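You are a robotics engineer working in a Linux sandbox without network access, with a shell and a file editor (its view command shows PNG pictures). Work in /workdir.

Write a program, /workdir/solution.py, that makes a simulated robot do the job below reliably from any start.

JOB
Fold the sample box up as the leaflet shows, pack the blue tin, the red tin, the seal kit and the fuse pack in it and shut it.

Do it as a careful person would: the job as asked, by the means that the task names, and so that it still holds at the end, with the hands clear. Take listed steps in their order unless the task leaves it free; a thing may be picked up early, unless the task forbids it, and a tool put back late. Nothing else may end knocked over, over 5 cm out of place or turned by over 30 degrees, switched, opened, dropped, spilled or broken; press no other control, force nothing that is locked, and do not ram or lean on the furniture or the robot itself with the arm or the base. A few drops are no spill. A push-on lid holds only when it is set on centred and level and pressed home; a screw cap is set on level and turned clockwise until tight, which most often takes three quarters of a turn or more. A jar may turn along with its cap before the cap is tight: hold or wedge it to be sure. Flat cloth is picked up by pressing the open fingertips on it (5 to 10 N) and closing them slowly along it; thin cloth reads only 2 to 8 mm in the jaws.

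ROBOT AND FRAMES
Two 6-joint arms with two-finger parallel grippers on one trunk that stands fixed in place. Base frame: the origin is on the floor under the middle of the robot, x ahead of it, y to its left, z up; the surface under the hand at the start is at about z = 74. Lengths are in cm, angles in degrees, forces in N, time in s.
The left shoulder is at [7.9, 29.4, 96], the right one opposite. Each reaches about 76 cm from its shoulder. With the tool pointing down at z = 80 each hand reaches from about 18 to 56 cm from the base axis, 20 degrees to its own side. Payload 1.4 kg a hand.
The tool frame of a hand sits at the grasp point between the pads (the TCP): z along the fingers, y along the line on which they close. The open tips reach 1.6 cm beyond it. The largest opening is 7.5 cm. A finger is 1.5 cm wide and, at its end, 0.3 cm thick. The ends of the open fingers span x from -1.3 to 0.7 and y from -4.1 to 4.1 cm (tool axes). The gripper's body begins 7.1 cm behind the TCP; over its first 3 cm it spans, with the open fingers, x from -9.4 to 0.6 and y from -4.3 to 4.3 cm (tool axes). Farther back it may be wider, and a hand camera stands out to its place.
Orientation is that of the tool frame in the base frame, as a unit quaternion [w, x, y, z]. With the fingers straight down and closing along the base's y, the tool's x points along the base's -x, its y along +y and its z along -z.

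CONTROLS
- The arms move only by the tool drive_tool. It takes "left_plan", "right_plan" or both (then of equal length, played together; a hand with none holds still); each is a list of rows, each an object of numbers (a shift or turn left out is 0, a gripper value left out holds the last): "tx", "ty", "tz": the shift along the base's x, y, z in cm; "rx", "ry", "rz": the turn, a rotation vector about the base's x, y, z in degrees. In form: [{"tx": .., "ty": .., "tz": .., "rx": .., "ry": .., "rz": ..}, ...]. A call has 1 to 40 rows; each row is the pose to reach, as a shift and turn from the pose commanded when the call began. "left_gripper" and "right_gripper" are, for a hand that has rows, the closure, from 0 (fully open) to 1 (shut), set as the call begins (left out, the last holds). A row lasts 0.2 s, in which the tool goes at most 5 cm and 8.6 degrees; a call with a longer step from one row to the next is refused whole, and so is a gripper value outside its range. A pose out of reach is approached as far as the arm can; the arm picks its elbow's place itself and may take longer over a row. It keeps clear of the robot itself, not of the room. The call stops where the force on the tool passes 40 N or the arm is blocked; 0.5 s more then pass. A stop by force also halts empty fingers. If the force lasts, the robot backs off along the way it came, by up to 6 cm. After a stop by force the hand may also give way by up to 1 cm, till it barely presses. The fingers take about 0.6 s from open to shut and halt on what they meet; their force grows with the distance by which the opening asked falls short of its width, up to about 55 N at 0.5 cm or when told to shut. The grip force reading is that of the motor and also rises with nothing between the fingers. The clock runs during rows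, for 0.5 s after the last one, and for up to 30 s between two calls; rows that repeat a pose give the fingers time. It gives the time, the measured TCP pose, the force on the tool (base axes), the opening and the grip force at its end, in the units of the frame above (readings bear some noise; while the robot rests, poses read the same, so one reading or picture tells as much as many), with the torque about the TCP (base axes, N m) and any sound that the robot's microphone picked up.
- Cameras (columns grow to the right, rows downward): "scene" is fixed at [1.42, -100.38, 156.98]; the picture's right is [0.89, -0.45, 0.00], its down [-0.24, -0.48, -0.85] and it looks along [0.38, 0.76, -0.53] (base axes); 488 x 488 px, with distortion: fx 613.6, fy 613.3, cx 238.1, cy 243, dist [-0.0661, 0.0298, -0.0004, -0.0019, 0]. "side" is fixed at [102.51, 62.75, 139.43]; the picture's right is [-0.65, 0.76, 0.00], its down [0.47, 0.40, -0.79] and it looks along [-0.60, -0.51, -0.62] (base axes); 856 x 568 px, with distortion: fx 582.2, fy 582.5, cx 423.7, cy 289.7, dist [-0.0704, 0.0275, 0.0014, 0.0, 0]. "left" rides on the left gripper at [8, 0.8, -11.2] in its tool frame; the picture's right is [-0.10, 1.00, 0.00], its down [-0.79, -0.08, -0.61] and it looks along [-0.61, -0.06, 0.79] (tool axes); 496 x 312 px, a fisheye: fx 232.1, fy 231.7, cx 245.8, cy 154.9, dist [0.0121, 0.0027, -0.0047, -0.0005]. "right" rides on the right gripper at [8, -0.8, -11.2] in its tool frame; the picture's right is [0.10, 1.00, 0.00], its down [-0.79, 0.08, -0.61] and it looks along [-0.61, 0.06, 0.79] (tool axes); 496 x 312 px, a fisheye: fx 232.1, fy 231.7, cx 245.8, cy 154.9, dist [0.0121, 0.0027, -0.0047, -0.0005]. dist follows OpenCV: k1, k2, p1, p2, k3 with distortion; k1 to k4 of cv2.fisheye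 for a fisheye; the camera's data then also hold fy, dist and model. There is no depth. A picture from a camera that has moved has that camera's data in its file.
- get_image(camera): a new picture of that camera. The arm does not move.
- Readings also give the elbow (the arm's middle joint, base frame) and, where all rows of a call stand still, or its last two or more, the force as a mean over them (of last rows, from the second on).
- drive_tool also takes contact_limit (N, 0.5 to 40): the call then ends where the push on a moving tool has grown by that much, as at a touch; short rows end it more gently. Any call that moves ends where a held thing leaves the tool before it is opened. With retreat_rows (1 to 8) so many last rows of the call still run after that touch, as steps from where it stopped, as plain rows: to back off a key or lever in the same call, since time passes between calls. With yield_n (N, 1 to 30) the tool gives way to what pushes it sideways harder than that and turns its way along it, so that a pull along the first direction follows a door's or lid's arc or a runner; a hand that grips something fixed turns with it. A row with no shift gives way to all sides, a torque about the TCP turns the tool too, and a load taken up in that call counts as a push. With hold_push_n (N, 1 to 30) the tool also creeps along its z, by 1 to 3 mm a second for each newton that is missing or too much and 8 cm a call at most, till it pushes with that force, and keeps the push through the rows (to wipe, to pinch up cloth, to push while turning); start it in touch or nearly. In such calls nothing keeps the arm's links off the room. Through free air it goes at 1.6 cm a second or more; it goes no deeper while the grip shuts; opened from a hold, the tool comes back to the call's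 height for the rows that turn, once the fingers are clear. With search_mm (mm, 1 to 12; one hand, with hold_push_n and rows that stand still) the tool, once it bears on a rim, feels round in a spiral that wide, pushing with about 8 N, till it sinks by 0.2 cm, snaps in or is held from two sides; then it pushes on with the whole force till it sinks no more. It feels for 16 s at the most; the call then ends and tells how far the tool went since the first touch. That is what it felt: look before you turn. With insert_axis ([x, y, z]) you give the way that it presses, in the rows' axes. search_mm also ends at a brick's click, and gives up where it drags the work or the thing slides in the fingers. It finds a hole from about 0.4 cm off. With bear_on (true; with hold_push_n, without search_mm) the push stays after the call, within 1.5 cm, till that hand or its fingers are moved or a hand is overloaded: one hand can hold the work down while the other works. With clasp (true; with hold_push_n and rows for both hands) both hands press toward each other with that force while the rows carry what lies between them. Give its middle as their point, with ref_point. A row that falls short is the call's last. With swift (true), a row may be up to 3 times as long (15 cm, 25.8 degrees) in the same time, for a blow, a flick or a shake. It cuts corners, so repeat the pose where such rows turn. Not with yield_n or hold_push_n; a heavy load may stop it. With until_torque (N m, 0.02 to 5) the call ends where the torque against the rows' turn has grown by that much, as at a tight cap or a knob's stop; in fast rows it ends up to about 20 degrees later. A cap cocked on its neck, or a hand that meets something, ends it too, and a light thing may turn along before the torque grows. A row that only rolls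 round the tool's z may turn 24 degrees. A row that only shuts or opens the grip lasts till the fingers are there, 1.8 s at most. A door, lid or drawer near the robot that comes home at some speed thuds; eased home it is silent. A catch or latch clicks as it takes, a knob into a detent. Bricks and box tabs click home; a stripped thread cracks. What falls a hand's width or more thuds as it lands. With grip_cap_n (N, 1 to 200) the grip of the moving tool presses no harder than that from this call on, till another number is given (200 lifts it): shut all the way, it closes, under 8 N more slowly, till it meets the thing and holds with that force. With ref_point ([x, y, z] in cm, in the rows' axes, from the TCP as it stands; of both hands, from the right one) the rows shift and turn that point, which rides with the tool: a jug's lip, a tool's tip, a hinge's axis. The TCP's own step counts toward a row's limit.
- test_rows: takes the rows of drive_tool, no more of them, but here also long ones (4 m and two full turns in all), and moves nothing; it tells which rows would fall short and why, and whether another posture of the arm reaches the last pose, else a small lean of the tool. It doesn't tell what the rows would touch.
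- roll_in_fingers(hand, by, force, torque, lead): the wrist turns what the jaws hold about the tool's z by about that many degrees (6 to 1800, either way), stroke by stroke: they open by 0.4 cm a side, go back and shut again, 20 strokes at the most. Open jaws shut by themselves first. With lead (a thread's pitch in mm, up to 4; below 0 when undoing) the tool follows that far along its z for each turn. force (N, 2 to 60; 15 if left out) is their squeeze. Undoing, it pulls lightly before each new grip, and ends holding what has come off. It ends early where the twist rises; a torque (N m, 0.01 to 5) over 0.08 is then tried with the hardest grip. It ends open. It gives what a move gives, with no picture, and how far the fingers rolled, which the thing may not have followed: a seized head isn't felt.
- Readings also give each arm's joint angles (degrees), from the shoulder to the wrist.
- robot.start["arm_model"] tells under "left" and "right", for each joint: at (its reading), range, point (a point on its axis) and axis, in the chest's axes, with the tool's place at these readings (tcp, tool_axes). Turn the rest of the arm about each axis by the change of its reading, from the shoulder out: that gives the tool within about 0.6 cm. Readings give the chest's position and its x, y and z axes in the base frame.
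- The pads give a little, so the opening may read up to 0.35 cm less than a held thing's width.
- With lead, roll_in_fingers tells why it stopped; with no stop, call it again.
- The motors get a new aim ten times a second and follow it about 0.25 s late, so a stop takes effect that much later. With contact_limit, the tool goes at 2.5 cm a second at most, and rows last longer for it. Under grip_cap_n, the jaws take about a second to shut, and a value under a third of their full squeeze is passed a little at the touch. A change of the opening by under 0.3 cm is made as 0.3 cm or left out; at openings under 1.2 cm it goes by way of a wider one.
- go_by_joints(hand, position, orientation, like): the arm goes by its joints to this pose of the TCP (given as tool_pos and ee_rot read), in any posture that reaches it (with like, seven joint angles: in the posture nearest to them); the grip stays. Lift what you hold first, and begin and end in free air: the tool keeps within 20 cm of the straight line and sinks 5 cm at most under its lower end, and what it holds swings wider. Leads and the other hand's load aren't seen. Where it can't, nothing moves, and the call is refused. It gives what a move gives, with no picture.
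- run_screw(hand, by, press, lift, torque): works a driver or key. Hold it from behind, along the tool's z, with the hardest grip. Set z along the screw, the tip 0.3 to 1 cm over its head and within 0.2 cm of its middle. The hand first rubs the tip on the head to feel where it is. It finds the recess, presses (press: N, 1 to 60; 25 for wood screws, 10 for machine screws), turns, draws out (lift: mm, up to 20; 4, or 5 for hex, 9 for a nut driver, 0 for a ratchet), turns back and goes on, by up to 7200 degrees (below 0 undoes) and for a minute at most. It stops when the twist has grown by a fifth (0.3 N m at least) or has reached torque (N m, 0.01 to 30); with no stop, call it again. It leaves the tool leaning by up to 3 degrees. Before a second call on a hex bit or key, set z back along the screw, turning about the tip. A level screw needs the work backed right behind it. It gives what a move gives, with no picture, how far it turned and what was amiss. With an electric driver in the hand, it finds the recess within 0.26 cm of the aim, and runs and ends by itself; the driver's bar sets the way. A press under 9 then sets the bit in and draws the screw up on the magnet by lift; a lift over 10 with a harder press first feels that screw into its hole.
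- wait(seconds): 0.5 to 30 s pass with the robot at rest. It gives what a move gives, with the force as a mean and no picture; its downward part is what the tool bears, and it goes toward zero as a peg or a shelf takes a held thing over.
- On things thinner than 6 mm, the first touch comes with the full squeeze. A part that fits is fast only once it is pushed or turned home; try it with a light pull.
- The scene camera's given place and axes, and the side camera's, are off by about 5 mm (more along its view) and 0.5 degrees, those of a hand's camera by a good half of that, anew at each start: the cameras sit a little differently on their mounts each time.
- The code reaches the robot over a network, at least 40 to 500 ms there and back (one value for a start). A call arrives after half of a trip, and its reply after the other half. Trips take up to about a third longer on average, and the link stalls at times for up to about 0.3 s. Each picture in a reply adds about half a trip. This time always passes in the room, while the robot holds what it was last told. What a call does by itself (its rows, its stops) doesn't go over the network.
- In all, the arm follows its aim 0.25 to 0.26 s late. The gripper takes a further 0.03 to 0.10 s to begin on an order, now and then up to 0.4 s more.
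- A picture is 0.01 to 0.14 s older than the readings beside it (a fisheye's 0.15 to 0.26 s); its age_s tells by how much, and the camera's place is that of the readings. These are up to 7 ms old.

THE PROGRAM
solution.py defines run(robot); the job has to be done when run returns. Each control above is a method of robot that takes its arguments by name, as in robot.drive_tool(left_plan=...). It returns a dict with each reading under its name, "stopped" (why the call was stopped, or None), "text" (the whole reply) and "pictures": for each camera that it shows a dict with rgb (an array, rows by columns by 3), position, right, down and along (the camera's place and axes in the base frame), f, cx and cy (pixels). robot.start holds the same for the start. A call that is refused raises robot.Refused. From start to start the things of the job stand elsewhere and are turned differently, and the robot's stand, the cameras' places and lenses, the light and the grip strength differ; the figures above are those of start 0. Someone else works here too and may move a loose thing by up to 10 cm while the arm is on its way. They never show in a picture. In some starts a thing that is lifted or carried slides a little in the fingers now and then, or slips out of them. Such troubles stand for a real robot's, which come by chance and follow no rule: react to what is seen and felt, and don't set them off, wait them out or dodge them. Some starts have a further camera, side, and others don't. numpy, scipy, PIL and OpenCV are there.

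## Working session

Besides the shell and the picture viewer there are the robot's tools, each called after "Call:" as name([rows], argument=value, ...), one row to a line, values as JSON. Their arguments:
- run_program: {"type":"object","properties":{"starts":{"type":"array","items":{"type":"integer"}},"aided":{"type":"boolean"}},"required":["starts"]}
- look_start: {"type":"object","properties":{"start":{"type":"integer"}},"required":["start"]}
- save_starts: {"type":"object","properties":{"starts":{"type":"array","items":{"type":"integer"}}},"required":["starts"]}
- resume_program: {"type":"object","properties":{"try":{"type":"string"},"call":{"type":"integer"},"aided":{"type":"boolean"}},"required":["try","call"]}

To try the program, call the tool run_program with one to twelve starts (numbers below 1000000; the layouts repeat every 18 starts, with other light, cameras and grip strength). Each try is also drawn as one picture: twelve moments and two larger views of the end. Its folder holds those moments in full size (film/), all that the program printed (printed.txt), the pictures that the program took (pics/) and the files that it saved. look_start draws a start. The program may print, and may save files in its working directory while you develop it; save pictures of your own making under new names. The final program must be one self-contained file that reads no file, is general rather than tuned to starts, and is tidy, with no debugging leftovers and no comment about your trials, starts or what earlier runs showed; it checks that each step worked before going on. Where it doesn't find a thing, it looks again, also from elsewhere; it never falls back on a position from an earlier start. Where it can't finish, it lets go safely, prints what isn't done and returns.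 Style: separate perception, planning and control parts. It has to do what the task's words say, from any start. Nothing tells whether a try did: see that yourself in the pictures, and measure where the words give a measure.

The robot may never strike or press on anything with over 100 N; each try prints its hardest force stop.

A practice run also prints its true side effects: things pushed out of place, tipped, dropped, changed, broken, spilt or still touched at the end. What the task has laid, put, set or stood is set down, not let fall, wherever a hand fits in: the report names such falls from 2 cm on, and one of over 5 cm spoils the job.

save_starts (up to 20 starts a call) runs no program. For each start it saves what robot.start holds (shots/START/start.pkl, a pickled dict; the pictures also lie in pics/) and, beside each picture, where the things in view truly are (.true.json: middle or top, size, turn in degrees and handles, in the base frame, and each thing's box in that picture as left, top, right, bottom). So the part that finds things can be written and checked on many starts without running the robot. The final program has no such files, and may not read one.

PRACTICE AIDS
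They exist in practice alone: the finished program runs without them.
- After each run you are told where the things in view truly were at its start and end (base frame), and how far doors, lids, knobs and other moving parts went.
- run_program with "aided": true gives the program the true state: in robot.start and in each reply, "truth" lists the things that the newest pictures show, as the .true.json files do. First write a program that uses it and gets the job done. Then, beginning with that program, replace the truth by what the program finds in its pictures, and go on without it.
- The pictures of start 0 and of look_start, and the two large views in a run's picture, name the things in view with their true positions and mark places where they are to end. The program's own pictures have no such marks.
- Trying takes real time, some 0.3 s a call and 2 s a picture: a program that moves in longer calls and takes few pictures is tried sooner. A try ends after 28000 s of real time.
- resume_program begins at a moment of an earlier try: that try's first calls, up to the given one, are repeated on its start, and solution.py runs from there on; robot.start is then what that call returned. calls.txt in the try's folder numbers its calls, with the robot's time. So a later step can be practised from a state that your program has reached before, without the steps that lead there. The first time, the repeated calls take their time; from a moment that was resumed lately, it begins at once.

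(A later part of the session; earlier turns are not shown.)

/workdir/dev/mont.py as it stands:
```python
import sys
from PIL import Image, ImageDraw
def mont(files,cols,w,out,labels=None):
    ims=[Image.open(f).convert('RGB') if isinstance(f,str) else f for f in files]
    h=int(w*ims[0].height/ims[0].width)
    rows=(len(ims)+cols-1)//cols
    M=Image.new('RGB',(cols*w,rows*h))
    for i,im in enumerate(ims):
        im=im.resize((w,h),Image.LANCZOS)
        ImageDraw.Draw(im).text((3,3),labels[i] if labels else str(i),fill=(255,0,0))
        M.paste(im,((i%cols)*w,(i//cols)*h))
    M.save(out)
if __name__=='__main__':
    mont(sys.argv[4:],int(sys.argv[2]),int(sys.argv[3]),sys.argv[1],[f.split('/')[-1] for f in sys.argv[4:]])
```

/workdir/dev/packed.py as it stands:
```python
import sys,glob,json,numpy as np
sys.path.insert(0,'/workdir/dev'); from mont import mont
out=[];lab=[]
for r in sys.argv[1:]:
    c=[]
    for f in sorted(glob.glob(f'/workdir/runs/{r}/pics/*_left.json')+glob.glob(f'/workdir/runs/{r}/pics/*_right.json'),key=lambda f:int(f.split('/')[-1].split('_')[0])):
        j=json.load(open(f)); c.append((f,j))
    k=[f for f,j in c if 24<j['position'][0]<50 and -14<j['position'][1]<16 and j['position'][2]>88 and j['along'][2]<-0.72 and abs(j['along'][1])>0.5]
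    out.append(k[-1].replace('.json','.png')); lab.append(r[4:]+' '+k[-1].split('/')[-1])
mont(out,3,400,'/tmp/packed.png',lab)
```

Call:
run_program(starts=[336,337,338,339,340,341,342,343,344,345,346,347], aided=false)

```text
start 336: the program ran to its end; ended at 1082 s after 676 calls; force stops 0; side effects: none; picture: runs/172_start336/film.png
truly, at the start (base frame, cm): sample box middle [45.6, -13.4, 74.1], turned 23.0 degrees; blue tin middle [73.0, -28.5, 74.9], turned 109.0 degrees; sample box inside top [45.5, -13.3, 74.3], turned 23.0 degrees; red tin middle [39.8, -39.2, 74.9], turned -60.0 degrees; seal kit middle [51.8, 20.1, 74.9], turned -116.0 degrees; fuse pack middle [53.0, 39.3, 74.9], turned 139.0 degrees; sample box left side middle [34.4, -18.1, 74.1], turned to 0.0 degrees (shut 90.0, open 0.0); sample box left front ear middle [39.0, -29.0, 74.1], turned to -0.0 degrees (shut 90.0, open 0.0); sample box left back ear middle [30.0, -7.5, 74.1], turned to 0.0 degrees (shut 90.0, open 0.0); sample box front wall middle [50.1, -24.1, 74.1], turned to -0.0 degrees (shut 90.0, open 0.0); sample box wall top middle [51.2, -26.7, 74.1], turned to -0.0 degrees (shut 90.0, open 0.0); sample box inner wall middle [52.3, -29.2, 74.1], turned to 0.0 degrees (shut 90.0, open 0.0); sample box back wall middle [41.1, -2.7, 74.1], turned to -0.0 degrees (shut 90.0, open 0.0); sample box left lid wing middle [26.4, 3.5, 74.1], turned to 0.0 degrees (shut 90.0, open 0.0); sample box lid flap middle [32.6, 17.3, 74.1], turned to 0.0 degrees (shut 90.0, open 0.0); sample box right side middle [56.8, -8.7, 74.1], turned to 0.0 degrees (shut 90.0, open 0.0)
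truly, at the end (base frame, cm): sample box middle [39.0, -4.8, 74.1], turned 5.0 degrees; blue tin middle [43.5, -8.1, 75.2], turned -57.0 degrees; sample box inside top [39.0, -4.6, 74.3], turned 5.0 degrees; red tin middle [34.9, -8.9, 75.2], turned 153.0 degrees; seal kit middle [43.2, -0.6, 75.2], turned -85.0 degrees; fuse pack middle [34.3, -0.6, 75.2], turned 94.0 degrees; sample box wall top middle [39.7, -13.6, 79.1], turned to 89.1 degrees (shut 90.0, open 0.0); sample box front wall middle [39.7, -13.9, 76.6], turned to 89.4 degrees (shut 90.0, open 0.0); sample box inner wall middle [39.7, -13.2, 76.7], turned to 90.0 degrees (shut 90.0, open 0.0); sample box left side middle [29.3, -5.5, 76.6], turned to 89.6 degrees (shut 90.0, open 0.0); sample box left lid wing middle [29.7, -5.1, 76.8], turned to 87.9 degrees (shut 90.0, open 0.0); sample box lid middle [38.9, -4.1, 78.7], turned to 94.6 degrees (shut 90.0, open 0.0); sample box back wall middle [38.2, 4.5, 76.6], turned to 87.6 degrees (shut 90.0, open 0.0); sample box left back ear middle [31.4, 3.5, 76.6], turned to 89.4 degrees (shut 90.0, open 0.0); sample box right back ear middle [45.2, 4.6, 76.6], turned to 89.4 degrees (shut 90.0, open 0.0); sample box right side middle [48.6, -4.0, 76.6], turned to 89.6 degrees (shut 90.0, open 0.0)
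truly, parts that move: sample box left side turns from 90 (shut) to 0 (open) degrees: 0 at the start, 0 to 150.6 on the way, 89.6 at the end; sample box left front ear turns from 90 (shut) to 0 (open) degrees: -0 at the start, -43.9 to 161.4 on the way, 89.6 at the end; sample box left back ear turns from 90 (shut) to 0 (open) degrees: 0 at the start, -43.9 to 160.6 on the way, 89.4 at the end; sample box front wall turns from 90 (shut) to 0 (open) degrees: -0 at the start, -2.2 to 90.7 on the way, 89.4 at the end; sample box wall top turns from 90 (shut) to 0 (open) degrees: -0 at the start, -0.2 to 98.6 on the way, 89.1 at the end; sample box inner wall turns from 90 (shut) to 0 (open) degrees: 0 at the start, 0 to 110 on the way, 90 at the end; sample box back wall turns from 90 (shut) to 0 (open) degrees: -0 at the start, -2 to 90.5 on the way, 87.6 at the end; sample box left lid wing turns from 90 (shut) to 0 (open) degrees: 0 at the start, 0 to 151.5 on the way, 87.9 at the end
The box is folded, packed and shut.

start 337: the program ran to its end; ended at 1152 s after 750 calls; force stops 0; side effects: none; picture: runs/172_start337/film.png
truly, at the start (base frame, cm): sample box middle [35.5, -8.9, 74.1], turned 19.0 degrees; blue tin middle [61.9, -35.6, 74.9], turned 8.0 degrees; sample box inside top [35.5, -8.7, 74.3], turned 19.0 degrees; red tin middle [31.3, -37.2, 74.9], turned -173.0 degrees; seal kit middle [32.2, 37.8, 74.9], turned -4.0 degrees; fuse pack middle [43.1, 34.1, 74.9], turned 106.0 degrees; sample box lid middle [28.1, 12.6, 74.1], turned to 0.0 degrees (shut 90.0, open 0.0); sample box right lid wing middle [38.5, 16.5, 74.1], turned to 0.0 degrees (shut 90.0, open 0.0); sample box lid flap middle [24.6, 22.6, 74.1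], turned to 0.0 degrees (shut 90.0, open 0.0); sample box back wall middle [31.7, 2.1, 74.1], turned to -0.0 degrees (shut 90.0, open 0.0); sample box left side middle [24.1, -12.9, 74.1], turned to 0.0 degrees (shut 90.0, open 0.0); sample box right back ear middle [43.2, 6.0, 74.1], turned to 0.0 degrees (shut 90.0, open 0.0); sample box left lid wing middle [17.5, 9.2, 74.1], turned to 0.0 degrees (shut 90.0, open 0.0); sample box left front ear middle [27.9, -24.0, 74.1], turned to -0.0 degrees (shut 90.0, open 0.0); sample box front wall middle [39.3, -19.9, 74.1], turned to -0.0 degrees (shut 90.0, open 0.0); sample box wall top middle [40.2, -22.5, 74.1], turned to -0.0 degrees (shut 90.0, open 0.0)
truly, at the end (base frame, cm): sample box middle [39.1, -5.6, 74.1], turned 3.0 degrees; seal kit middle [43.7, -1.3, 75.2], turned -87.0 degrees; fuse pack middle [35.1, -1.7, 75.2], turned 93.0 degrees; sample box wall top middle [39.6, -14.4, 79.1], turned to 87.8 degrees (shut 90.0, open 0.0); sample box front wall middle [39.6, -14.8, 76.6], turned to 89.4 degrees (shut 90.0, open 0.0); sample box inner wall middle [39.6, -14.0, 76.7], turned to 91.3 degrees (shut 90.0, open 0.0); sample box lid flap middle [39.5, -13.6, 76.4], turned to 85.1 degrees (shut 90.0, open 0.0); sample box left side middle [29.5, -6.1, 76.6], turned to 89.6 degrees (shut 90.0, open 0.0); sample box left lid wing middle [29.8, -5.6, 76.8], turned to 87.9 degrees (shut 90.0, open 0.0); sample box lid middle [39.1, -4.9, 78.7], turned to 94.6 degrees (shut 90.0, open 0.0); sample box back wall middle [38.6, 3.7, 76.6], turned to 87.5 degrees (shut 90.0, open 0.0); sample box left back ear middle [31.7, 2.9, 76.6], turned to 89.4 degrees (shut 90.0, open 0.0); sample box right back ear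 middle [45.5, 3.6, 76.6], turned to 89.4 degrees (shut 90.0, open 0.0); sample box right side middle [48.8, -5.1, 76.6], turned to 89.6 degrees (shut 90.0, open 0.0); sample box right lid wing middle [48.3, -4.6, 76.8], turned to 90.4 degrees (shut 90.0, open 0.0)
truly, parts that move: sample box lid turns from 90 (shut) to 0 (open) degrees: 0 at the start, -1.1 to 94.7 on the way, 94.6 at the end; sample box right lid wing turns from 90 (shut) to 0 (open) degrees: 0 at the start, 0 to 158.1 on the way, 90.4 at the end; sample box lid flap turns from 90 (shut) to 0 (open) degrees: 0 at the start, -21.8 to 112.7 on the way, 85.1 at the end; sample box back wall turns from 90 (shut) to 0 (open) degrees: -0 at the start, -2.3 to 90.5 on the way, 87.5 at the end; sample box left side turns from 90 (shut) to 0 (open) degrees: 0 at the start, 0 to 149 on the way, 89.6 at the end; sample box right back ear turns from 90 (shut) to 0 (open) degrees: 0 at the start, -27.9 to 158.5 on the way, 89.4 at the end; sample box left lid wing turns from 90 (shut) to 0 (open) degrees: 0 at the start, 0 to 149.7 on the way, 87.9 at the end; sample box left front ear turns from 90 (shut) to 0 (open) degrees: -0 at the start, -37.6 to 160.8 on the way, 89.6 at the end
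The box is folded, packed and shut.

start 338: the program ran to its end; ended at 1139 s after 663 calls; force stops 0; side effects: none; picture: runs/172_start338/film.png
truly, at the start (base frame, cm): sample box middle [33.7, -14.0, 74.1], turned 28.0 degrees; blue tin middle [31.3, -45.6, 74.9], turned 106.0 degrees; sample box inside top [33.6, -13.8, 74.3], turned 28.0 degrees; red tin middle [51.8, -43.9, 74.9], turned -51.0 degrees; seal kit middle [47.9, 15.3, 74.9], turned 115.0 degrees; fuse pack middle [52.2, 35.7, 74.9], turned -70.0 degrees; sample box left front ear middle [28.4, -30.0, 74.1], turned to -0.0 degrees (shut 90.0, open 0.0); sample box front wall middle [39.0, -24.3, 74.1], turned to -0.0 degrees (shut 90.0, open 0.0); sample box left side middle [22.9, -19.6, 74.1], turned to 0.0 degrees (shut 90.0, open 0.0); sample box wall top middle [40.3, -26.7, 74.1], turned to -0.0 degrees (shut 90.0, open 0.0); sample box inner wall middle [41.6, -29.2, 74.1], turned to 0.0 degrees (shut 90.0, open 0.0); sample box right front ear middle [49.8, -18.8, 74.1], turned to -0.0 degrees (shut 90.0, open 0.0); sample box left back ear middle [17.6, -9.3, 74.1], turned to 0.0 degrees (shut 90.0, open 0.0); sample box right side middle [44.4, -8.4, 74.1], turned to 0.0 degrees (shut 90.0, open 0.0); sample box back wall middle [28.3, -3.6, 74.1], turned to -0.0 degrees (shut 90.0, open 0.0); sample box lid flap middle [18.2, 15.6, 74.1], turned to 0.0 degrees (shut 90.0, open 0.0)
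truly, at the end (base frame, cm): sample box middle [37.8, -5.8, 74.1], turned 3.0 degrees; blue tin middle [42.3, -9.1, 75.2], turned -41.0 degrees; sample box inside top [37.7, -5.6, 74.3], turned 3.0 degrees; red tin middle [33.8, -9.5, 75.2], turned 163.0 degrees; seal kit middle [41.9, -1.4, 75.2], turned 93.0 degrees; fuse pack middle [33.4, -1.4, 75.2], turned 93.0 degrees; sample box wall top middle [38.2, -14.6, 79.1], turned to 89.5 degrees (shut 90.0, open 0.0); sample box front wall middle [38.2, -15.0, 76.6], turned to 89.4 degrees (shut 90.0, open 0.0); sample box inner wall middle [38.2, -14.3, 76.6], turned to 89.7 degrees (shut 90.0, open 0.0); sample box lid flap middle [38.2, -13.8, 76.4], turned to 85.1 degrees (shut 90.0, open 0.0); sample box left side middle [28.1, -6.3, 76.6], turned to 89.6 degrees (shut 90.0, open 0.0); sample box left lid wing middle [28.5, -5.8, 76.8], turned to 87.9 degrees (shut 90.0, open 0.0); sample box lid middle [37.7, -5.1, 78.7], turned to 94.6 degrees (shut 90.0, open 0.0); sample box back wall middle [37.3, 3.5, 76.6], turned to 87.5 degrees (shut 90.0, open 0.0); sample box right back ear middle [44.2, 3.4, 76.6], turned to 89.4 degrees (shut 90.0, open 0.0); sample box right side middle [47.4, -5.3, 76.6], turned to 89.6 degrees (shut 90.0, open 0.0)
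truly, parts that move: sample box left front ear turns from 90 (shut) to 0 (open) degrees: -0 at the start, -27.9 to 160.1 on the way, 89.6 at the end; sample box front wall turns from 90 (shut) to 0 (open) degrees: -0 at the start, -1.8 to 91.1 on the way, 89.4 at the end; sample box left side turns from 90 (shut) to 0 (open) degrees: 0 at the start, 0 to 146.5 on the way, 89.6 at the end; sample box wall top turns from 90 (shut) to 0 (open) degrees: -0 at the start, -0.1 to 98.5 on the way, 89.5 at the end; sample box inner wall turns from 90 (shut) to 0 (open) degrees: 0 at the start, 0 to 109.4 on the way, 89.7 at the end; sample box right front ear turns from 90 (shut) to 0 (open) degrees: -0 at the start, -38.9 to 155.9 on the way, 89.6 at the end; sample box left back ear turns from 90 (shut) to 0 (open) degrees: 0 at the start, -27.9 to 160.7 on the way, 89.4 at the end; sample box right side turns from 90 (shut) to 0 (open) degrees: 0 at the start, 0 to 149.3 on the way, 89.6 at the end
The box is folded, packed and shut.

start 339: the program ran to its end; ended at 1107 s after 674 calls; force stops 0; side effects: none; picture: runs/172_start339/film.png
truly, at the start (base frame, cm): sample box middle [42.4, 0.6, 74.1], turned -5.0 degrees; blue tin middle [68.7, -15.9, 74.9], turned 107.0 degrees; sample box inside top [42.4, 0.8, 74.3], turned -5.0 degrees; red tin middle [44.1, -25.5, 74.9], turned -96.0 degrees; seal kit middle [46.3, 52.8, 74.9], turned -21.0 degrees; fuse pack middle [30.4, 45.5, 74.9], turned -162.0 degrees; sample box left lid wing middle [33.2, 24.5, 74.1], turned to 0.0 degrees (shut 90.0, open 0.0); sample box left back ear middle [31.3, 13.2, 74.1], turned to 0.0 degrees (shut 90.0, open 0.0); sample box lid middle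 [44.2, 23.3, 74.1], turned to 0.0 degrees (shut 90.0, open 0.0); sample box back wall middle [43.3, 12.2, 74.1], turned to -0.0 degrees (shut 90.0, open 0.0); sample box lid flap middle [45.1, 33.9, 74.1], turned to 0.0 degrees (shut 90.0, open 0.0); sample box left side middle [30.3, 1.6, 74.1], turned to 0.0 degrees (shut 90.0, open 0.0); sample box right lid wing middle [55.3, 22.7, 74.1], turned to 0.0 degrees (shut 90.0, open 0.0); sample box right back ear middle [55.4, 11.2, 74.1], turned to 0.0 degrees (shut 90.0, open 0.0); sample box inner wall middle [41.0, -16.4, 74.1], turned to 0.0 degrees (shut 90.0, open 0.0); sample box right side middle [54.5, -0.3, 74.1], turned to 0.0 degrees (shut 90.0, open 0.0)
truly, at the end (base frame, cm): sample box middle [37.6, -5.1, 74.1], turned 3.0 degrees; sample box inside top [37.6, -4.9, 74.3], turned 3.0 degrees; red tin middle [33.7, -9.1, 75.2], turned 86.0 degrees; seal kit middle [42.0, -0.9, 75.2], turned -86.0 degrees; fuse pack middle [33.2, -0.6, 75.2], turned 93.0 degrees; sample box wall top middle [38.0, -13.9, 79.0], turned to 90.7 degrees (shut 90.0, open 0.0); sample box front wall middle [38.1, -14.2, 76.6], turned to 89.4 degrees (shut 90.0, open 0.0); sample box inner wall middle [38.0, -13.5, 76.6], turned to 88.5 degrees (shut 90.0, open 0.0); sample box lid flap middle [38.0, -13.1, 76.4], turned to 85.1 degrees (shut 90.0, open 0.0); sample box left side middle [27.9, -5.6, 76.6], turned to 89.6 degrees (shut 90.0, open 0.0); sample box left lid wing middle [28.3, -5.1, 76.8], turned to 87.9 degrees (shut 90.0, open 0.0); sample box lid middle [37.5, -4.3, 78.7], turned to 94.6 degrees (shut 90.0, open 0.0); sample box back wall middle [37.1, 4.2, 76.6], turned to 87.5 degrees (shut 90.0, open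 0.0); sample box left back ear middle [30.2, 3.4, 76.6], turned to 89.4 degrees (shut 90.0, open 0.0); sample box right side middle [47.2, -4.5, 76.6], turned to 89.6 degrees (shut 90.0, open 0.0); sample box right lid wing middle [46.7, -4.1, 76.8], turned to 90.3 degrees (shut 90.0, open 0.0)
truly, parts that move: sample box left lid wing turns from 90 (shut) to 0 (open) degrees: 0 at the start, 0 to 151.7 on the way, 87.9 at the end; sample box left back ear turns from 90 (shut) to 0 (open) degrees: 0 at the start, -46 to 159.9 on the way, 89.4 at the end; sample box lid turns from 90 (shut) to 0 (open) degrees: 0 at the start, -1.3 to 94.7 on the way, 94.6 at the end; sample box back wall turns from 90 (shut) to 0 (open) degrees: -0 at the start, -3.1 to 90.5 on the way, 87.5 at the end; sample box lid flap turns from 90 (shut) to 0 (open) degrees: 0 at the start, -24.7 to 116.8 on the way, 85.1 at the end; sample box left side turns from 90 (shut) to 0 (open) degrees: 0 at the start, 0 to 151.1 on the way, 89.6 at the end; sample box right lid wing turns from 90 (shut) to 0 (open) degrees: 0 at the start, 0 to 157.1 on the way, 90.3 at the end; sample box right back ear turns from 90 (shut) to 0 (open) degrees: 0 at the start, -40.4 to 158.3 on the way, 89.4 at the end
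The box is folded, packed and shut.

start 340: the program ran to its end; ended at 1244 s after 676 calls; force stops 0; side effects: none; picture: runs/172_start340/film.png
truly, at the start (base frame, cm): sample box middle [41.0, -14.6, 74.1], turned 1.0 degrees; blue tin middle [43.6, -42.5, 74.9], turned 35.0 degrees; sample box inside top [41.0, -14.4, 74.3], turned 1.0 degrees; red tin middle [46.3, -52.4, 74.9], turned -19.0 degrees; seal kit middle [61.9, 33.5, 74.9], turned -126.0 degrees; fuse pack middle [29.4, 23.5, 74.9], turned 168.0 degrees; sample box left lid wing middle [29.6, 8.4, 74.1], turned to 0.0 degrees (shut 90.0, open 0.0); sample box left front ear middle [29.0, -26.4, 74.1], turned to -0.0 degrees (shut 90.0, open 0.0); sample box left back ear middle [28.7, -3.1, 74.1], turned to 0.0 degrees (shut 90.0, open 0.0); sample box front wall middle [41.1, -26.2, 74.1], turned to -0.0 degrees (shut 90.0, open 0.0); sample box left side middle [28.8, -14.7, 74.1], turned to 0.0 degrees (shut 90.0, open 0.0); sample box wall top middle [41.1, -29.0, 74.1], turned to -0.0 degrees (shut 90.0, open 0.0); sample box inner wall middle [41.1, -31.7, 74.1], turned to 0.0 degrees (shut 90.0, open 0.0); sample box lid middle [40.7, 8.2, 74.1], turned to 0.0 degrees (shut 90.0, open 0.0); sample box back wall middle [40.8, -2.9, 74.1], turned to -0.0 degrees (shut 90.0, open 0.0); sample box lid flap middle [40.6, 18.8, 74.1], turned to 0.0 degrees (shut 90.0, open 0.0)
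truly, at the end (base frame, cm): sample box middle [39.6, -5.6, 74.1], turned 2.0 degrees; blue tin middle [43.9, -9.2, 75.2], turned -157.0 degrees; sample box inside top [39.6, -5.4, 74.3], turned 2.0 degrees; red tin middle [35.6, -9.5, 75.2], turned -152.0 degrees; seal kit middle [44.2, -1.2, 75.2], turned 92.0 degrees; fuse pack middle [35.5, -1.0, 75.2], turned 92.0 degrees; sample box wall top middle [39.9, -14.4, 79.1], turned to 90.2 degrees (shut 90.0, open 0.0); sample box front wall middle [39.9, -14.8, 76.6], turned to 89.4 degrees (shut 90.0, open 0.0); sample box inner wall middle [39.9, -14.0, 76.6], turned to 88.9 degrees (shut 90.0, open 0.0); sample box lid flap middle [39.9, -13.6, 76.4], turned to 85.1 degrees (shut 90.0, open 0.0); sample box left side middle [30.0, -5.9, 76.6], turned to 89.6 degrees (shut 90.0, open 0.0); sample box left lid wing middle [30.3, -5.4, 76.8], turned to 87.9 degrees (shut 90.0, open 0.0); sample box lid middle [39.6, -4.9, 78.7], turned to 94.6 degrees (shut 90.0, open 0.0); sample box back wall middle [39.3, 3.7, 76.6], turned to 87.5 degrees (shut 90.0, open 0.0); sample box right back ear middle [46.2, 3.5, 76.6], turned to 89.4 degrees (shut 90.0, open 0.0); sample box right side middle [49.3, -5.3, 76.6], turned to 89.6 degrees (shut 90.0, open 0.0)
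truly, parts that move: sample box left lid wing turns from 90 (shut) to 0 (open) degrees: 0 at the start, 0 to 150 on the way, 87.9 at the end; sample box left front ear turns from 90 (shut) to 0 (open) degrees: -0 at the start, -33.9 to 160.4 on the way, 89.6 at the end; sample box left back ear turns from 90 (shut) to 0 (open) degrees: 0 at the start, -33.9 to 160.6 on the way, 89.4 at the end; sample box front wall turns from 90 (shut) to 0 (open) degrees: -0 at the start, -2.6 to 90.6 on the way, 89.4 at the end; sample box left side turns from 90 (shut) to 0 (open) degrees: 0 at the start, 0 to 148.1 on the way, 89.6 at the end; sample box wall top turns from 90 (shut) to 0 (open) degrees: -0 at the start, -0 to 98.4 on the way, 90.2 at the end; sample box inner wall turns from 90 (shut) to 0 (open) degrees: 0 at the start, 0 to 109.6 on the way, 88.9 at the end; sample box lid turns from 90 (shut) to 0 (open) degrees: 0 at the start, -1.2 to 94.7 on the way, 94.6 at the end
The box is folded, packed and shut.

start 341: the program ran to its end; ended at 1250 s after 788 calls; force stops 0; side effects: none; picture: runs/172_start341/film.png
truly, at the start (base frame, cm): sample box middle [37.8, 4.7, 74.1], turned -17.0 degrees; blue tin middle [31.9, -29.3, 74.9], turned -54.0 degrees; sample box inside top [37.9, 4.9, 74.3], turned -17.0 degrees; red tin middle [45.4, -19.9, 74.9], turned -76.0 degrees; seal kit middle [47.6, 48.2, 74.9], turned -134.0 degrees; fuse pack middle [31.5, 47.6, 74.9], turned -176.0 degrees; sample box left front ear middle [22.8, -3.0, 74.1], turned to -0.0 degrees (shut 90.0, open 0.0); sample box front wall middle [34.4, -6.4, 74.1], turned to -0.0 degrees (shut 90.0, open 0.0); sample box wall top middle [33.6, -9.1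, 74.1], turned to -0.0 degrees (shut 90.0, open 0.0); sample box inner wall middle [32.8, -11.7, 74.1], turned to 0.0 degrees (shut 90.0, open 0.0); sample box left side middle [26.2, 8.2, 74.1], turned to 0.0 degrees (shut 90.0, open 0.0); sample box left lid wing middle [33.9, 30.0, 74.1], turned to 0.0 degrees (shut 90.0, open 0.0); sample box left back ear middle [29.6, 19.3, 74.1], turned to 0.0 degrees (shut 90.0, open 0.0); sample box right front ear middle [46.0, -10.1, 74.1], turned to -0.0 degrees (shut 90.0, open 0.0); sample box lid middle [44.5, 26.4, 74.1], turned to 0.0 degrees (shut 90.0, open 0.0); sample box back wall middle [41.2, 15.8, 74.1], turned to -0.0 degrees (shut 90.0, open 0.0)
truly, at the end (base frame, cm): sample box middle [39.0, -6.0, 74.1], turned 4.0 degrees; sample box wall top middle [39.6, -14.8, 79.1], turned to 87.2 degrees (shut 90.0, open 0.0); sample box front wall middle [39.6, -15.1, 76.6], turned to 89.4 degrees (shut 90.0, open 0.0); sample box inner wall middle [39.5, -14.4, 76.7], turned to 92.0 degrees (shut 90.0, open 0.0); sample box left side middle [29.4, -6.6, 76.6], turned to 89.6 degrees (shut 90.0, open 0.0); sample box left lid wing middle [29.7, -6.1, 76.8], turned to 88.0 degrees (shut 90.0, open 0.0); sample box lid middle [39.0, -5.2, 78.7], turned to 94.6 degrees (shut 90.0, open 0.0); sample box back wall middle [38.4, 3.3, 76.6], turned to 87.5 degrees (shut 90.0, open 0.0); sample box right side middle [48.6, -5.3, 76.6], turned to 89.6 degrees (shut 90.0, open 0.0)
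truly, parts that move: sample box left front ear turns from 90 (shut) to 0 (open) degrees: -0 at the start, -39.6 to 160.5 on the way, 89.6 at the end; sample box front wall turns from 90 (shut) to 0 (open) degrees: -0 at the start, -0.4 to 90.7 on the way, 89.4 at the end; sample box wall top turns from 90 (shut) to 0 (open) degrees: -0 at the start, -0.1 to 98.3 on the way, 87.2 at the end; sample box inner wall turns from 90 (shut) to 0 (open) degrees: 0 at the start, 0 to 107.3 on the way, 92 at the end; sample box left side turns from 90 (shut) to 0 (open) degrees: 0 at the start, 0 to 149.5 on the way, 89.6 at the end; sample box left lid wing turns from 90 (shut) to 0 (open) degrees: 0 at the start, 0 to 153.4 on the way, 88 at the end; sample box left back ear turns from 90 (shut) to 0 (open) degrees: 0 at the start, -39.5 to 160.5 on the way, 89.4 at the end; sample box right front ear turns from 90 (shut) to 0 (open) degrees: -0 at the start, -27.9 to 156.9 on the way, 89.6 at the end
raise the lid: the box is not seen as it should be
The box is folded, packed and shut.

start 342: the program ran to its end; ended at 1193 s after 692 calls; force stops 0; side effects: none; picture: runs/172_start342/film.png
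truly, at the start (base frame, cm): sample box middle [46.0, 0.4, 74.1], turned 6.0 degrees; blue tin middle [54.4, -24.9, 74.9], turned -44.0 degrees; sample box inside top [46.0, 0.5, 74.3], turned 6.0 degrees; red tin middle [54.4, -38.9, 74.9], turned 2.0 degrees; seal kit middle [34.7, 40.5, 74.9], turned 44.0 degrees; fuse pack middle [63.2, 46.7, 74.9], turned -28.0 degrees; sample box left lid wing middle [32.7, 22.2, 74.1], turned to 0.0 degrees (shut 90.0, open 0.0); sample box left back ear middle [32.8, 10.7, 74.1], turned to 0.0 degrees (shut 90.0, open 0.0); sample box lid middle [43.8, 23.0, 74.1], turned to 0.0 degrees (shut 90.0, open 0.0); sample box back wall middle [44.9, 11.9, 74.1], turned to -0.0 degrees (shut 90.0, open 0.0); sample box left side middle [34.0, -0.8, 74.1], turned to 0.0 degrees (shut 90.0, open 0.0); sample box lid flap middle [42.7, 33.6, 74.1], turned to 0.0 degrees (shut 90.0, open 0.0); sample box right lid wing middle [54.8, 24.4, 74.1], turned to 0.0 degrees (shut 90.0, open 0.0); sample box right back ear middle [56.9, 13.1, 74.1], turned to 0.0 degrees (shut 90.0, open 0.0); sample box left front ear middle [35.1, -12.5, 74.1], turned to -0.0 degrees (shut 90.0, open 0.0); sample box inner wall middle [47.7, -16.7, 74.1], turned to 0.0 degrees (shut 90.0, open 0.0)
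truly, at the end (base frame, cm): sample box wall top middle [38.9, -13.9, 79.1], turned to 90.2 degrees (shut 90.0, open 0.0); sample box front wall middle [38.9, -14.2, 76.6], turned to 89.4 degrees (shut 90.0, open 0.0); sample box inner wall middle [38.9, -13.5, 76.6], turned to 89.0 degrees (shut 90.0, open 0.0); sample box lid flap middle [38.9, -13.1, 76.4], turned to 85.1 degrees (shut 90.0, open 0.0); sample box left side middle [28.7, -5.7, 76.6], turned to 89.6 degrees (shut 90.0, open 0.0); sample box left lid wing middle [29.1, -5.2, 76.8], turned to 87.9 degrees (shut 90.0, open 0.0); sample box lid middle [38.3, -4.3, 78.7], turned to 94.6 degrees (shut 90.0, open 0.0); sample box back wall middle [37.8, 4.2, 76.6], turned to 87.5 degrees (shut 90.0, open 0.0); sample box right side middle [48.0, -4.4, 76.6], turned to 89.6 degrees (shut 90.0, open 0.0); sample box right lid wing middle [47.5, -4.0, 76.8], turned to 90.7 degrees (shut 90.0, open 0.0)
truly, parts that move: sample box left lid wing turns from 90 (shut) to 0 (open) degrees: 0 at the start, 0 to 151 on the way, 87.9 at the end; sample box left back ear turns from 90 (shut) to 0 (open) degrees: 0 at the start, -50.3 to 160.4 on the way, 89.4 at the end; sample box lid turns from 90 (shut) to 0 (open) degrees: 0 at the start, -1.3 to 94.7 on the way, 94.6 at the end; sample box back wall turns from 90 (shut) to 0 (open) degrees: -0 at the start, -3.3 to 90.5 on the way, 87.5 at the end; sample box left side turns from 90 (shut) to 0 (open) degrees: 0 at the start, 0 to 152.3 on the way, 89.6 at the end; sample box lid flap turns from 90 (shut) to 0 (open) degrees: 0 at the start, -23.8 to 116.7 on the way, 85.1 at the end; sample box right lid wing turns from 90 (shut) to 0 (open) degrees: 0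 at the start, -1.8 to 157.8 on the way, 90.7 at the end; sample box right back ear turns from 90 (shut) to 0 (open) degrees: 0 at the start, -39.8 to 158.8 on the way, 89.4 at the end
The box is folded, packed and shut.

start 343: the program ran to its end; ended at 1464 s after 749 calls; force stops 0; side effects: none; picture: runs/172_start343/film.png
truly, at the start (base frame, cm): sample box middle [33.1, -12.1, 74.1], turned 4.0 degrees; blue tin middle [40.4, -39.5, 74.9], turned -31.0 degrees; sample box inside top [33.1, -11.9, 74.3], turned 4.0 degrees; red tin middle [28.9, -43.5, 74.9], turned 62.0 degrees; seal kit middle [54.9, 21.3, 74.9], turned 115.0 degrees; fuse pack middle [35.4, 30.8, 74.9], turned -142.0 degrees; sample box lid middle [31.7, 10.6, 74.1], turned to 0.0 degrees (shut 90.0, open 0.0); sample box left lid wing middle [20.6, 10.3, 74.1], turned to 0.0 degrees (shut 90.0, open 0.0); sample box back wall middle [32.4, -0.4, 74.1], turned to -0.0 degrees (shut 90.0, open 0.0); sample box left back ear middle [20.3, -1.3, 74.1], turned to 0.0 degrees (shut 90.0, open 0.0); sample box lid flap middle [31.0, 21.3, 74.1], turned to 0.0 degrees (shut 90.0, open 0.0); sample box right lid wing middle [42.7, 11.7, 74.1], turned to 0.0 degrees (shut 90.0, open 0.0); sample box right back ear middle [44.4, 0.3, 74.1], turned to 0.0 degrees (shut 90.0, open 0.0); sample box front wall middle [33.8, -23.7, 74.1], turned to -0.0 degrees (shut 90.0, open 0.0); sample box wall top middle [34.0, -26.4, 74.1], turned to -0.0 degrees (shut 90.0, open 0.0); sample box left side middle [21.0, -12.8, 74.1], turned to 0.0 degrees (shut 90.0, open 0.0)
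truly, at the end (base frame, cm): sample box middle [39.3, -5.4, 74.1], turned 5.0 degrees; blue tin middle [43.8, -8.5, 75.2], turned -177.0 degrees; sample box inside top [39.3, -5.2, 74.3], turned 5.0 degrees; red tin middle [35.5, -9.4, 75.2], turned -128.0 degrees; seal kit middle [43.1, -0.7, 75.2], turned 96.0 degrees; fuse pack middle [34.4, -1.3, 75.2], turned 95.0 degrees; sample box wall top middle [40.1, -14.2, 79.1], turned to 90.2 degrees (shut 90.0, open 0.0); sample box front wall middle [40.1, -14.5, 76.6], turned to 89.4 degrees (shut 90.0, open 0.0); sample box inner wall middle [40.1, -13.8, 76.6], turned to 89.0 degrees (shut 90.0, open 0.0); sample box lid flap middle [40.0, -13.3, 76.4], turned to 85.1 degrees (shut 90.0, open 0.0); sample box left side middle [29.7, -6.2, 76.6], turned to 89.6 degrees (shut 90.0, open 0.0); sample box left lid wing middle [30.1, -5.7, 76.8], turned to 88.7 degrees (shut 90.0, open 0.0); sample box lid middle [39.3, -4.6, 78.7], turned to 94.6 degrees (shut 90.0, open 0.0); sample box back wall middle [38.5, 3.9, 76.6], turned to 87.5 degrees (shut 90.0, open 0.0); sample box left back ear middle [31.6, 2.8, 76.6], turned to 89.4 degrees (shut 90.0, open 0.0); sample box right back ear middle [45.4, 4.1, 76.6], turned to 89.4 degrees (shut 90.0, open 0.0)
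truly, parts that move: sample box lid turns from 90 (shut) to 0 (open) degrees: 0 at the start, -1.2 to 94.7 on the way, 94.6 at the end; sample box left lid wing turns from 90 (shut) to 0 (open) degrees: 0 at the start, 0 to 153 on the way, 88.7 at the end; sample box back wall turns from 90 (shut) to 0 (open) degrees: -0 at the start, -1.2 to 90.5 on the way, 87.5 at the end; sample box left back ear turns from 90 (shut) to 0 (open) degrees: 0 at the start, -39.1 to 160.7 on the way, 89.4 at the end; sample box lid flap turns from 90 (shut) to 0 (open) degrees: 0 at the start, -24.7 to 123 on the way, 85.1 at the end; sample box right lid wing turns from 90 (shut) to 0 (open) degrees: 0 at the start, -0.2 to 157.9 on the way, 91.3 at the end; sample box right back ear turns from 90 (shut) to 0 (open) degrees: 0 at the start, -36.1 to 155.5 on the way, 89.4 at the end; sample box front wall turns from 90 (shut) to 0 (open) degrees: -0 at the start, -0.6 to 90.6 on the way, 89.4 at the end
The box is folded, packed and shut.

start 344: the program ran to its end; ended at 1028 s after 668 calls; force stops 0; side effects: none; picture: runs/172_start344/film.png
truly, at the start (base frame, cm): sample box middle [44.0, -8.6, 74.1], turned -5.0 degrees; blue tin middle [42.9, -35.8, 74.9], turned 127.0 degrees; sample box inside top [44.0, -8.4, 74.3], turned -5.0 degrees; red tin middle [52.6, -48.8, 74.9], turned -90.0 degrees; seal kit middle [70.3, 23.3, 74.9], turned 12.0 degrees; fuse pack middle [45.9, 37.9, 74.9], turned 54.0 degrees; sample box left front ear middle [31.0, -19.3, 74.1], turned to -0.0 degrees (shut 90.0, open 0.0); sample box wall top middle [42.8, -22.9, 74.1], turned to -0.0 degrees (shut 90.0, open 0.0); sample box inner wall middle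 [42.6, -25.7, 74.1], turned to 0.0 degrees (shut 90.0, open 0.0); sample box front wall middle [43.0, -20.2, 74.1], turned to -0.0 degrees (shut 90.0, open 0.0); sample box left side middle [31.9, -7.6, 74.1], turned to 0.0 degrees (shut 90.0, open 0.0); sample box right front ear middle [55.1, -21.3, 74.1], turned to -0.0 degrees (shut 90.0, open 0.0); sample box lid flap middle [46.8, 24.7, 74.1], turned to 0.0 degrees (shut 90.0, open 0.0); sample box left back ear middle [32.9, 4.0, 74.1], turned to 0.0 degrees (shut 90.0, open 0.0); sample box right side middle [56.1, -9.6, 74.1], turned to 0.0 degrees (shut 90.0, open 0.0); sample box back wall middle [45.0, 3.0, 74.1], turned to -0.0 degrees (shut 90.0, open 0.0)
truly, at the end (base frame, cm): sample box middle [38.6, -4.9, 74.1], turned 4.0 degrees; blue tin middle [43.0, -8.1, 75.2], turned -39.0 degrees; sample box inside top [38.6, -4.7, 74.3], turned 4.0 degrees; red tin middle [34.6, -8.6, 75.2], turned 122.0 degrees; seal kit middle [42.9, -0.4, 75.2], turned -86.0 degrees; fuse pack middle [34.3, -0.4, 75.2], turned -86.0 degrees; sample box wall top middle [39.2, -13.7, 79.1], turned to 88.5 degrees (shut 90.0, open 0.0); sample box front wall middle [39.2, -14.0, 76.6], turned to 89.4 degrees (shut 90.0, open 0.0); sample box inner wall middle [39.1, -13.3, 76.7], turned to 90.6 degrees (shut 90.0, open 0.0); sample box left side middle [28.9, -5.5, 76.6], turned to 89.6 degrees (shut 90.0, open 0.0); sample box left lid wing middle [29.3, -5.0, 76.8], turned to 87.9 degrees (shut 90.0, open 0.0); sample box lid middle [38.5, -4.2, 78.7], turned to 94.6 degrees (shut 90.0, open 0.0); sample box back wall middle [38.0, 4.4, 76.6], turned to 87.5 degrees (shut 90.0, open 0.0); sample box left back ear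 middle [31.1, 3.5, 76.6], turned to 89.4 degrees (shut 90.0, open 0.0); sample box right back ear middle [44.9, 4.4, 76.6], turned to 89.4 degrees (shut 90.0, open 0.0); sample box right side middle [48.2, -4.3, 76.6], turned to 89.6 degrees (shut 90.0, open 0.0)
truly, parts that move: sample box left front ear turns from 90 (shut) to 0 (open) degrees: -0 at the start, -44 to 160.9 on the way, 89.6 at the end; sample box wall top turns from 90 (shut) to 0 (open) degrees: -0 at the start, -0.2 to 98.4 on the way, 88.5 at the end; sample box inner wall turns from 90 (shut) to 0 (open) degrees: 0 at the start, 0 to 110.6 on the way, 90.6 at the end; sample box front wall turns from 90 (shut) to 0 (open) degrees: -0 at the start, -2.2 to 90.7 on the way, 89.4 at the end; sample box left side turns from 90 (shut) to 0 (open) degrees: 0 at the start, 0 to 150.6 on the way, 89.6 at the end; sample box right front ear turns from 90 (shut) to 0 (open) degrees: -0 at the start, -40.2 to 159.4 on the way, 89.6 at the end; sample box lid flap turns from 90 (shut) to 0 (open) degrees: 0 at the start, -23.9 to 116.3 on the way, 85.1 at the end; sample box left back ear turns from 90 (shut) to 0 (open) degrees: 0 at the start, -43.9 to 160.2 on the way, 89.4 at the end
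The box is folded, packed and shut.

start 345: the program ran to its end; ended at 1087 s after 676 calls; force stops 0; side effects: none; picture: runs/172_start345/film.png
truly, at the start (base frame, cm): sample box middle [31.2, 0.7, 74.1], turned -9.0 degrees; blue tin middle [50.9, -26.6, 74.9], turned -81.0 degrees; sample box inside top [31.2, 0.9, 74.3], turned -9.0 degrees; red tin middle [24.0, -24.6, 74.9], turned -21.0 degrees; seal kit middle [45.6, 41.1, 74.9], turned 118.0 degrees; fuse pack middle [32.9, 53.1, 74.9], turned 42.0 degrees; sample box front wall middle [29.4, -10.8, 74.1], turned to -0.0 degrees (shut 90.0, open 0.0); sample box wall top middle [28.9, -13.5, 74.1], turned to -0.0 degrees (shut 90.0, open 0.0); sample box inner wall middle [28.5, -16.2, 74.1], turned to 0.0 degrees (shut 90.0, open 0.0); sample box right front ear middle [41.3, -12.7, 74.1], turned to -0.0 degrees (shut 90.0, open 0.0); sample box right side middle [43.1, -1.1, 74.1], turned to 0.0 degrees (shut 90.0, open 0.0); sample box left front ear middle [17.4, -9.0, 74.1], turned to -0.0 degrees (shut 90.0, open 0.0); sample box left side middle [19.2, 2.6, 74.1], turned to 0.0 degrees (shut 90.0, open 0.0); sample box lid middle [34.7, 23.2, 74.1], turned to 0.0 degrees (shut 90.0, open 0.0); sample box left lid wing middle [23.8, 25.2, 74.1], turned to 0.0 degrees (shut 90.0, open 0.0); sample box back wall middle [33.0, 12.2, 74.1], turned to -0.0 degrees (shut 90.0, open 0.0)
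truly, at the end (base frame, cm): sample box middle [38.7, -5.3, 74.1], turned 3.0 degrees; blue tin middle [43.3, -8.9, 75.2], turned 102.0 degrees; sample box inside top [38.6, -5.2, 74.3], turned 3.0 degrees; red tin middle [34.6, -9.4, 75.2], turned 162.0 degrees; seal kit middle [43.1, -0.4, 75.2], turned -87.0 degrees; fuse pack middle [34.3, -0.8, 75.2], turned -87.0 degrees; sample box wall top middle [39.1, -14.2, 79.1], turned to 89.4 degrees (shut 90.0, open 0.0); sample box front wall middle [39.1, -14.5, 76.6], turned to 89.4 degrees (shut 90.0, open 0.0); sample box inner wall middle [39.1, -13.8, 76.6], turned to 89.8 degrees (shut 90.0, open 0.0); sample box lid flap middle [39.1, -13.4, 76.4], turned to 85.1 degrees (shut 90.0, open 0.0); sample box left side middle [29.0, -5.9, 76.6], turned to 89.6 degrees (shut 90.0, open 0.0); sample box left lid wing middle [29.4, -5.4, 76.8], turned to 87.9 degrees (shut 90.0, open 0.0); sample box lid middle [38.6, -4.6, 78.7], turned to 94.6 degrees (shut 90.0, open 0.0); sample box back wall middle [38.2, 3.9, 76.6], turned to 87.5 degrees (shut 90.0, open 0.0); sample box left back ear middle [31.3, 3.1, 76.6], turned to 89.4 degrees (shut 90.0, open 0.0); sample box right side middle [48.3, -4.8, 76.6], turned to 89.6 degrees (shut 90.0, open 0.0)
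truly, parts that move: sample box front wall turns from 90 (shut) to 0 (open) degrees: -0 at the start, -1.5 to 90.7 on the way, 89.4 at the end; sample box wall top turns from 90 (shut) to 0 (open) degrees: -0 at the start, -0.2 to 98.3 on the way, 89.4 at the end; sample box inner wall turns from 90 (shut) to 0 (open) degrees: 0 at the start, 0 to 109.9 on the way, 89.8 at the end; sample box right front ear turns from 90 (shut) to 0 (open) degrees: -0 at the start, -32.1 to 157.3 on the way, 89.6 at the end; sample box right side turns from 90 (shut) to 0 (open) degrees: 0 at the start, 0 to 147.8 on the way, 89.6 at the end; sample box left front ear turns from 90 (shut) to 0 (open) degrees: -0 at the start, -45.3 to 161.2 on the way, 89.6 at the end; sample box left side turns from 90 (shut) to 0 (open) degrees: 0 at the start, 0 to 150.9 on the way, 89.6 at the end; sample box lid turns from 90 (shut) to 0 (open) degrees: 0 at the start, -1.3 to 94.7 on the way, 94.6 at the end
The box is folded, packed and shut.

start 346: the program ran to its end; ended at 1390 s after 693 calls; force stops 0; side effects: none; picture: runs/172_start346/film.png
truly, at the start (base frame, cm): sample box middle [40.9, 2.1, 74.1], turned 169.0 degrees; blue tin middle [56.0, -26.7, 74.9], turned 159.0 degrees; sample box inside top [40.8, 2.0, 74.3], turned 169.0 degrees; red tin middle [28.3, -38.5, 74.9], turned 125.0 degrees; seal kit middle [50.0, 26.9, 74.9], turned 166.0 degrees; fuse pack middle [29.4, 35.8, 74.9], turned 44.0 degrees; sample box right back ear middle [26.8, -6.9, 74.1], turned to 0.0 degrees (shut 90.0, open 0.0); sample box right lid wing middle [25.5, -18.3, 74.1], turned to 0.0 degrees (shut 90.0, open 0.0); sample box back wall middle [38.6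, -9.3, 74.1], turned to -0.0 degrees (shut 90.0, open 0.0); sample box lid middle [36.5, -20.2, 74.1], turned to 0.0 degrees (shut 90.0, open 0.0); sample box right side middle [29.0, 4.5, 74.1], turned to 0.0 degrees (shut 90.0, open 0.0); sample box right front ear middle [31.2, 16.0, 74.1], turned to -0.0 degrees (shut 90.0, open 0.0); sample box lid flap middle [34.4, -30.6, 74.1], turned to 0.0 degrees (shut 90.0, open 0.0); sample box left lid wing middle [47.3, -22.6, 74.1], turned to 0.0 degrees (shut 90.0, open 0.0); sample box left back ear middle [50.5, -11.5, 74.1], turned to 0.0 degrees (shut 90.0, open 0.0); sample box front wall middle [43.1, 13.6, 74.1], turned to -0.0 degrees (shut 90.0, open 0.0)
truly, at the end (base frame, cm): sample box middle [38.4, 5.1, 74.1], turned 177.0 degrees; blue tin middle [42.7, -0.2, 75.2], turned -24.0 degrees; sample box inside top [38.4, 4.9, 74.3], turned 177.0 degrees; red tin middle [33.9, 0.4, 75.2], turned -73.0 degrees; seal kit middle [43.0, 7.6, 75.2], turned 88.0 degrees; fuse pack middle [34.5, 8.5, 75.2], turned -93.0 degrees; sample box wall top middle [38.8, 13.9, 79.1], turned to 90.2 degrees (shut 90.0, open 0.0); sample box front wall middle [38.8, 14.3, 76.6], turned to 89.4 degrees (shut 90.0, open 0.0); sample box inner wall middle [38.8, 13.6, 76.6], turned to 88.9 degrees (shut 90.0, open 0.0); sample box lid flap middle [38.8, 13.1, 76.4], turned to 85.1 degrees (shut 90.0, open 0.0); sample box right side middle [28.7, 5.6, 76.6], turned to 89.6 degrees (shut 90.0, open 0.0); sample box right lid wing middle [29.1, 5.1, 76.8], turned to 88.8 degrees (shut 90.0, open 0.0); sample box lid middle [38.4, 4.4, 78.7], turned to 94.6 degrees (shut 90.0, open 0.0); sample box right back ear middle [31.1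, -3.4, 76.6], turned to 89.4 degrees (shut 90.0, open 0.0); sample box back wall middle [37.9, -4.2, 76.6], turned to 87.5 degrees (shut 90.0, open 0.0); sample box left back ear middle [44.9, -4.1, 76.6], turned to 89.4 degrees (shut 90.0, open 0.0)
truly, parts that move: sample box right back ear turns from 90 (shut) to 0 (open) degrees: 0 at the start, -35 to 160.6 on the way, 89.4 at the end; sample box right lid wing turns from 90 (shut) to 0 (open) degrees: 0 at the start, 0 to 153.5 on the way, 88.8 at the end; sample box back wall turns from 90 (shut) to 0 (open) degrees: -0 at the start, -2.3 to 90.5 on the way, 87.5 at the end; sample box lid turns from 90 (shut) to 0 (open) degrees: 0 at the start, -1.3 to 94.7 on the way, 94.6 at the end; sample box right side turns from 90 (shut) to 0 (open) degrees: 0 at the start, 0 to 148.4 on the way, 89.6 at the end; sample box right front ear turns from 90 (shut) to 0 (open) degrees: -0 at the start, -35 to 160 on the way, 89.6 at the end; sample box lid flap turns from 90 (shut) to 0 (open) degrees: 0 at the start, -24.8 to 116.7 on the way, 85.1 at the end; sample box left lid wing turns from 90 (shut) to 0 (open) degrees: 0 at the start, 0 to 156.9 on the way, 90.5 at the end
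The box is folded, packed and shut.

start 347: the program ran to its end; ended at 1055 s after 704 calls; force stops 0; side effects: none; picture: runs/172_start347/film.png
truly, at the start (base frame, cm): sample box middle [45.0, 7.1, 74.1], turned -4.0 degrees; blue tin middle [54.8, -21.1, 74.9], turned 52.0 degrees; sample box inside top [45.1, 7.2, 74.3], turned -4.0 degrees; red tin middle [27.6, -34.5, 74.9], turned -11.0 degrees; seal kit middle [62.6, 45.2, 74.9], turned -60.0 degrees; fuse pack middle [38.7, 50.0, 74.9], turned 84.0 degrees; sample box left lid wing middle [35.7, 30.9, 74.1], turned to 0.0 degrees (shut 90.0, open 0.0); sample box left back ear middle [33.9, 19.6, 74.1], turned to 0.0 degrees (shut 90.0, open 0.0); sample box lid middle [46.8, 29.7, 74.1], turned to 0.0 degrees (shut 90.0, open 0.0); sample box back wall middle [45.9, 18.7, 74.1], turned to -0.0 degrees (shut 90.0, open 0.0); sample box left side middle [33.0, 8.0, 74.1], turned to 0.0 degrees (shut 90.0, open 0.0); sample box lid flap middle [47.6, 40.4, 74.1], turned to 0.0 degrees (shut 90.0, open 0.0); sample box right lid wing middle [57.9, 29.2, 74.1], turned to 0.0 degrees (shut 90.0, open 0.0); sample box right back ear middle [58.0, 17.7, 74.1], turned to 0.0 degrees (shut 90.0, open 0.0); sample box left front ear middle [32.1, -3.7, 74.1], turned to -0.0 degrees (shut 90.0, open 0.0); sample box right side middle [57.1, 6.1, 74.1], turned to 0.0 degrees (shut 90.0, open 0.0)
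truly, at the end (base frame, cm): sample box middle [37.9, -5.4, 74.1], turned 5.0 degrees; blue tin middle [42.4, -8.5, 75.2], turned -123.0 degrees; sample box inside top [37.9, -5.2, 74.3], turned 5.0 degrees; red tin middle [34.1, -9.1, 75.2], turned 23.0 degrees; seal kit middle [41.8, -0.6, 75.2], turned -84.0 degrees; fuse pack middle [33.3, -1.2, 75.2], turned -84.0 degrees; sample box wall top middle [38.7, -14.2, 79.1], turned to 86.8 degrees (shut 90.0, open 0.0); sample box front wall middle [38.7, -14.6, 76.6], turned to 89.4 degrees (shut 90.0, open 0.0); sample box inner wall middle [38.6, -13.8, 76.7], turned to 92.4 degrees (shut 90.0, open 0.0); sample box lid flap middle [38.6, -13.4, 76.4], turned to 85.4 degrees (shut 90.0, open 0.0); sample box left side middle [28.3, -6.2, 76.6], turned to 89.6 degrees (shut 90.0, open 0.0); sample box left lid wing middle [28.7, -5.7, 76.8], turned to 87.9 degrees (shut 90.0, open 0.0); sample box lid middle [37.9, -4.7, 78.7], turned to 94.4 degrees (shut 90.0, open 0.0); sample box back wall middle [37.2, 3.8, 76.6], turned to 87.8 degrees (shut 90.0, open 0.0); sample box left back ear middle [30.3, 2.8, 76.6], turned to 89.4 degrees (shut 90.0, open 0.0); sample box right back ear middle [44.1, 4.0, 76.6], turned to 89.4 degrees (shut 90.0, open 0.0)
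truly, parts that move: sample box left lid wing turns from 90 (shut) to 0 (open) degrees: 0 at the start, 0 to 152 on the way, 87.9 at the end; sample box left back ear turns from 90 (shut) to 0 (open) degrees: 0 at the start, -48 to 160.1 on the way, 89.4 at the end; sample box lid turns from 90 (shut) to 0 (open) degrees: 0 at the start, -1.2 to 94.4 on the way, 94.4 at the end; sample box back wall turns from 90 (shut) to 0 (open) degrees: -0 at the start, -3.1 to 90.5 on the way, 87.8 at the end; sample box left side turns from 90 (shut) to 0 (open) degrees: 0 at the start, 0 to 151.6 on the way, 89.6 at the end; sample box lid flap turns from 90 (shut) to 0 (open) degrees: 0 at the start, -25.6 to 120.9 on the way, 85.4 at the end; sample box right lid wing turns from 90 (shut) to 0 (open) degrees: 0 at the start, -0.3 to 156.9 on the way, 90 at the end; sample box right back ear turns from 90 (shut) to 0 (open) degrees: 0 at the start, -48 to 155.2 on the way, 89.4 at the end
The box is folded, packed and shut.
```

```bash
cd /workdir && python dev/packed.py 172_start337 172_start339 172_start341 172_start342; python dev/mont.py /tmp/m.png 4 400 $(for s in 336 337 338 339 340 341 342 343 344 345 346 347; do ls runs/172_start$s/film/11_*; done); cmp solution.py runs/172_start347/solution.py && echo same
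```

```text
same
```

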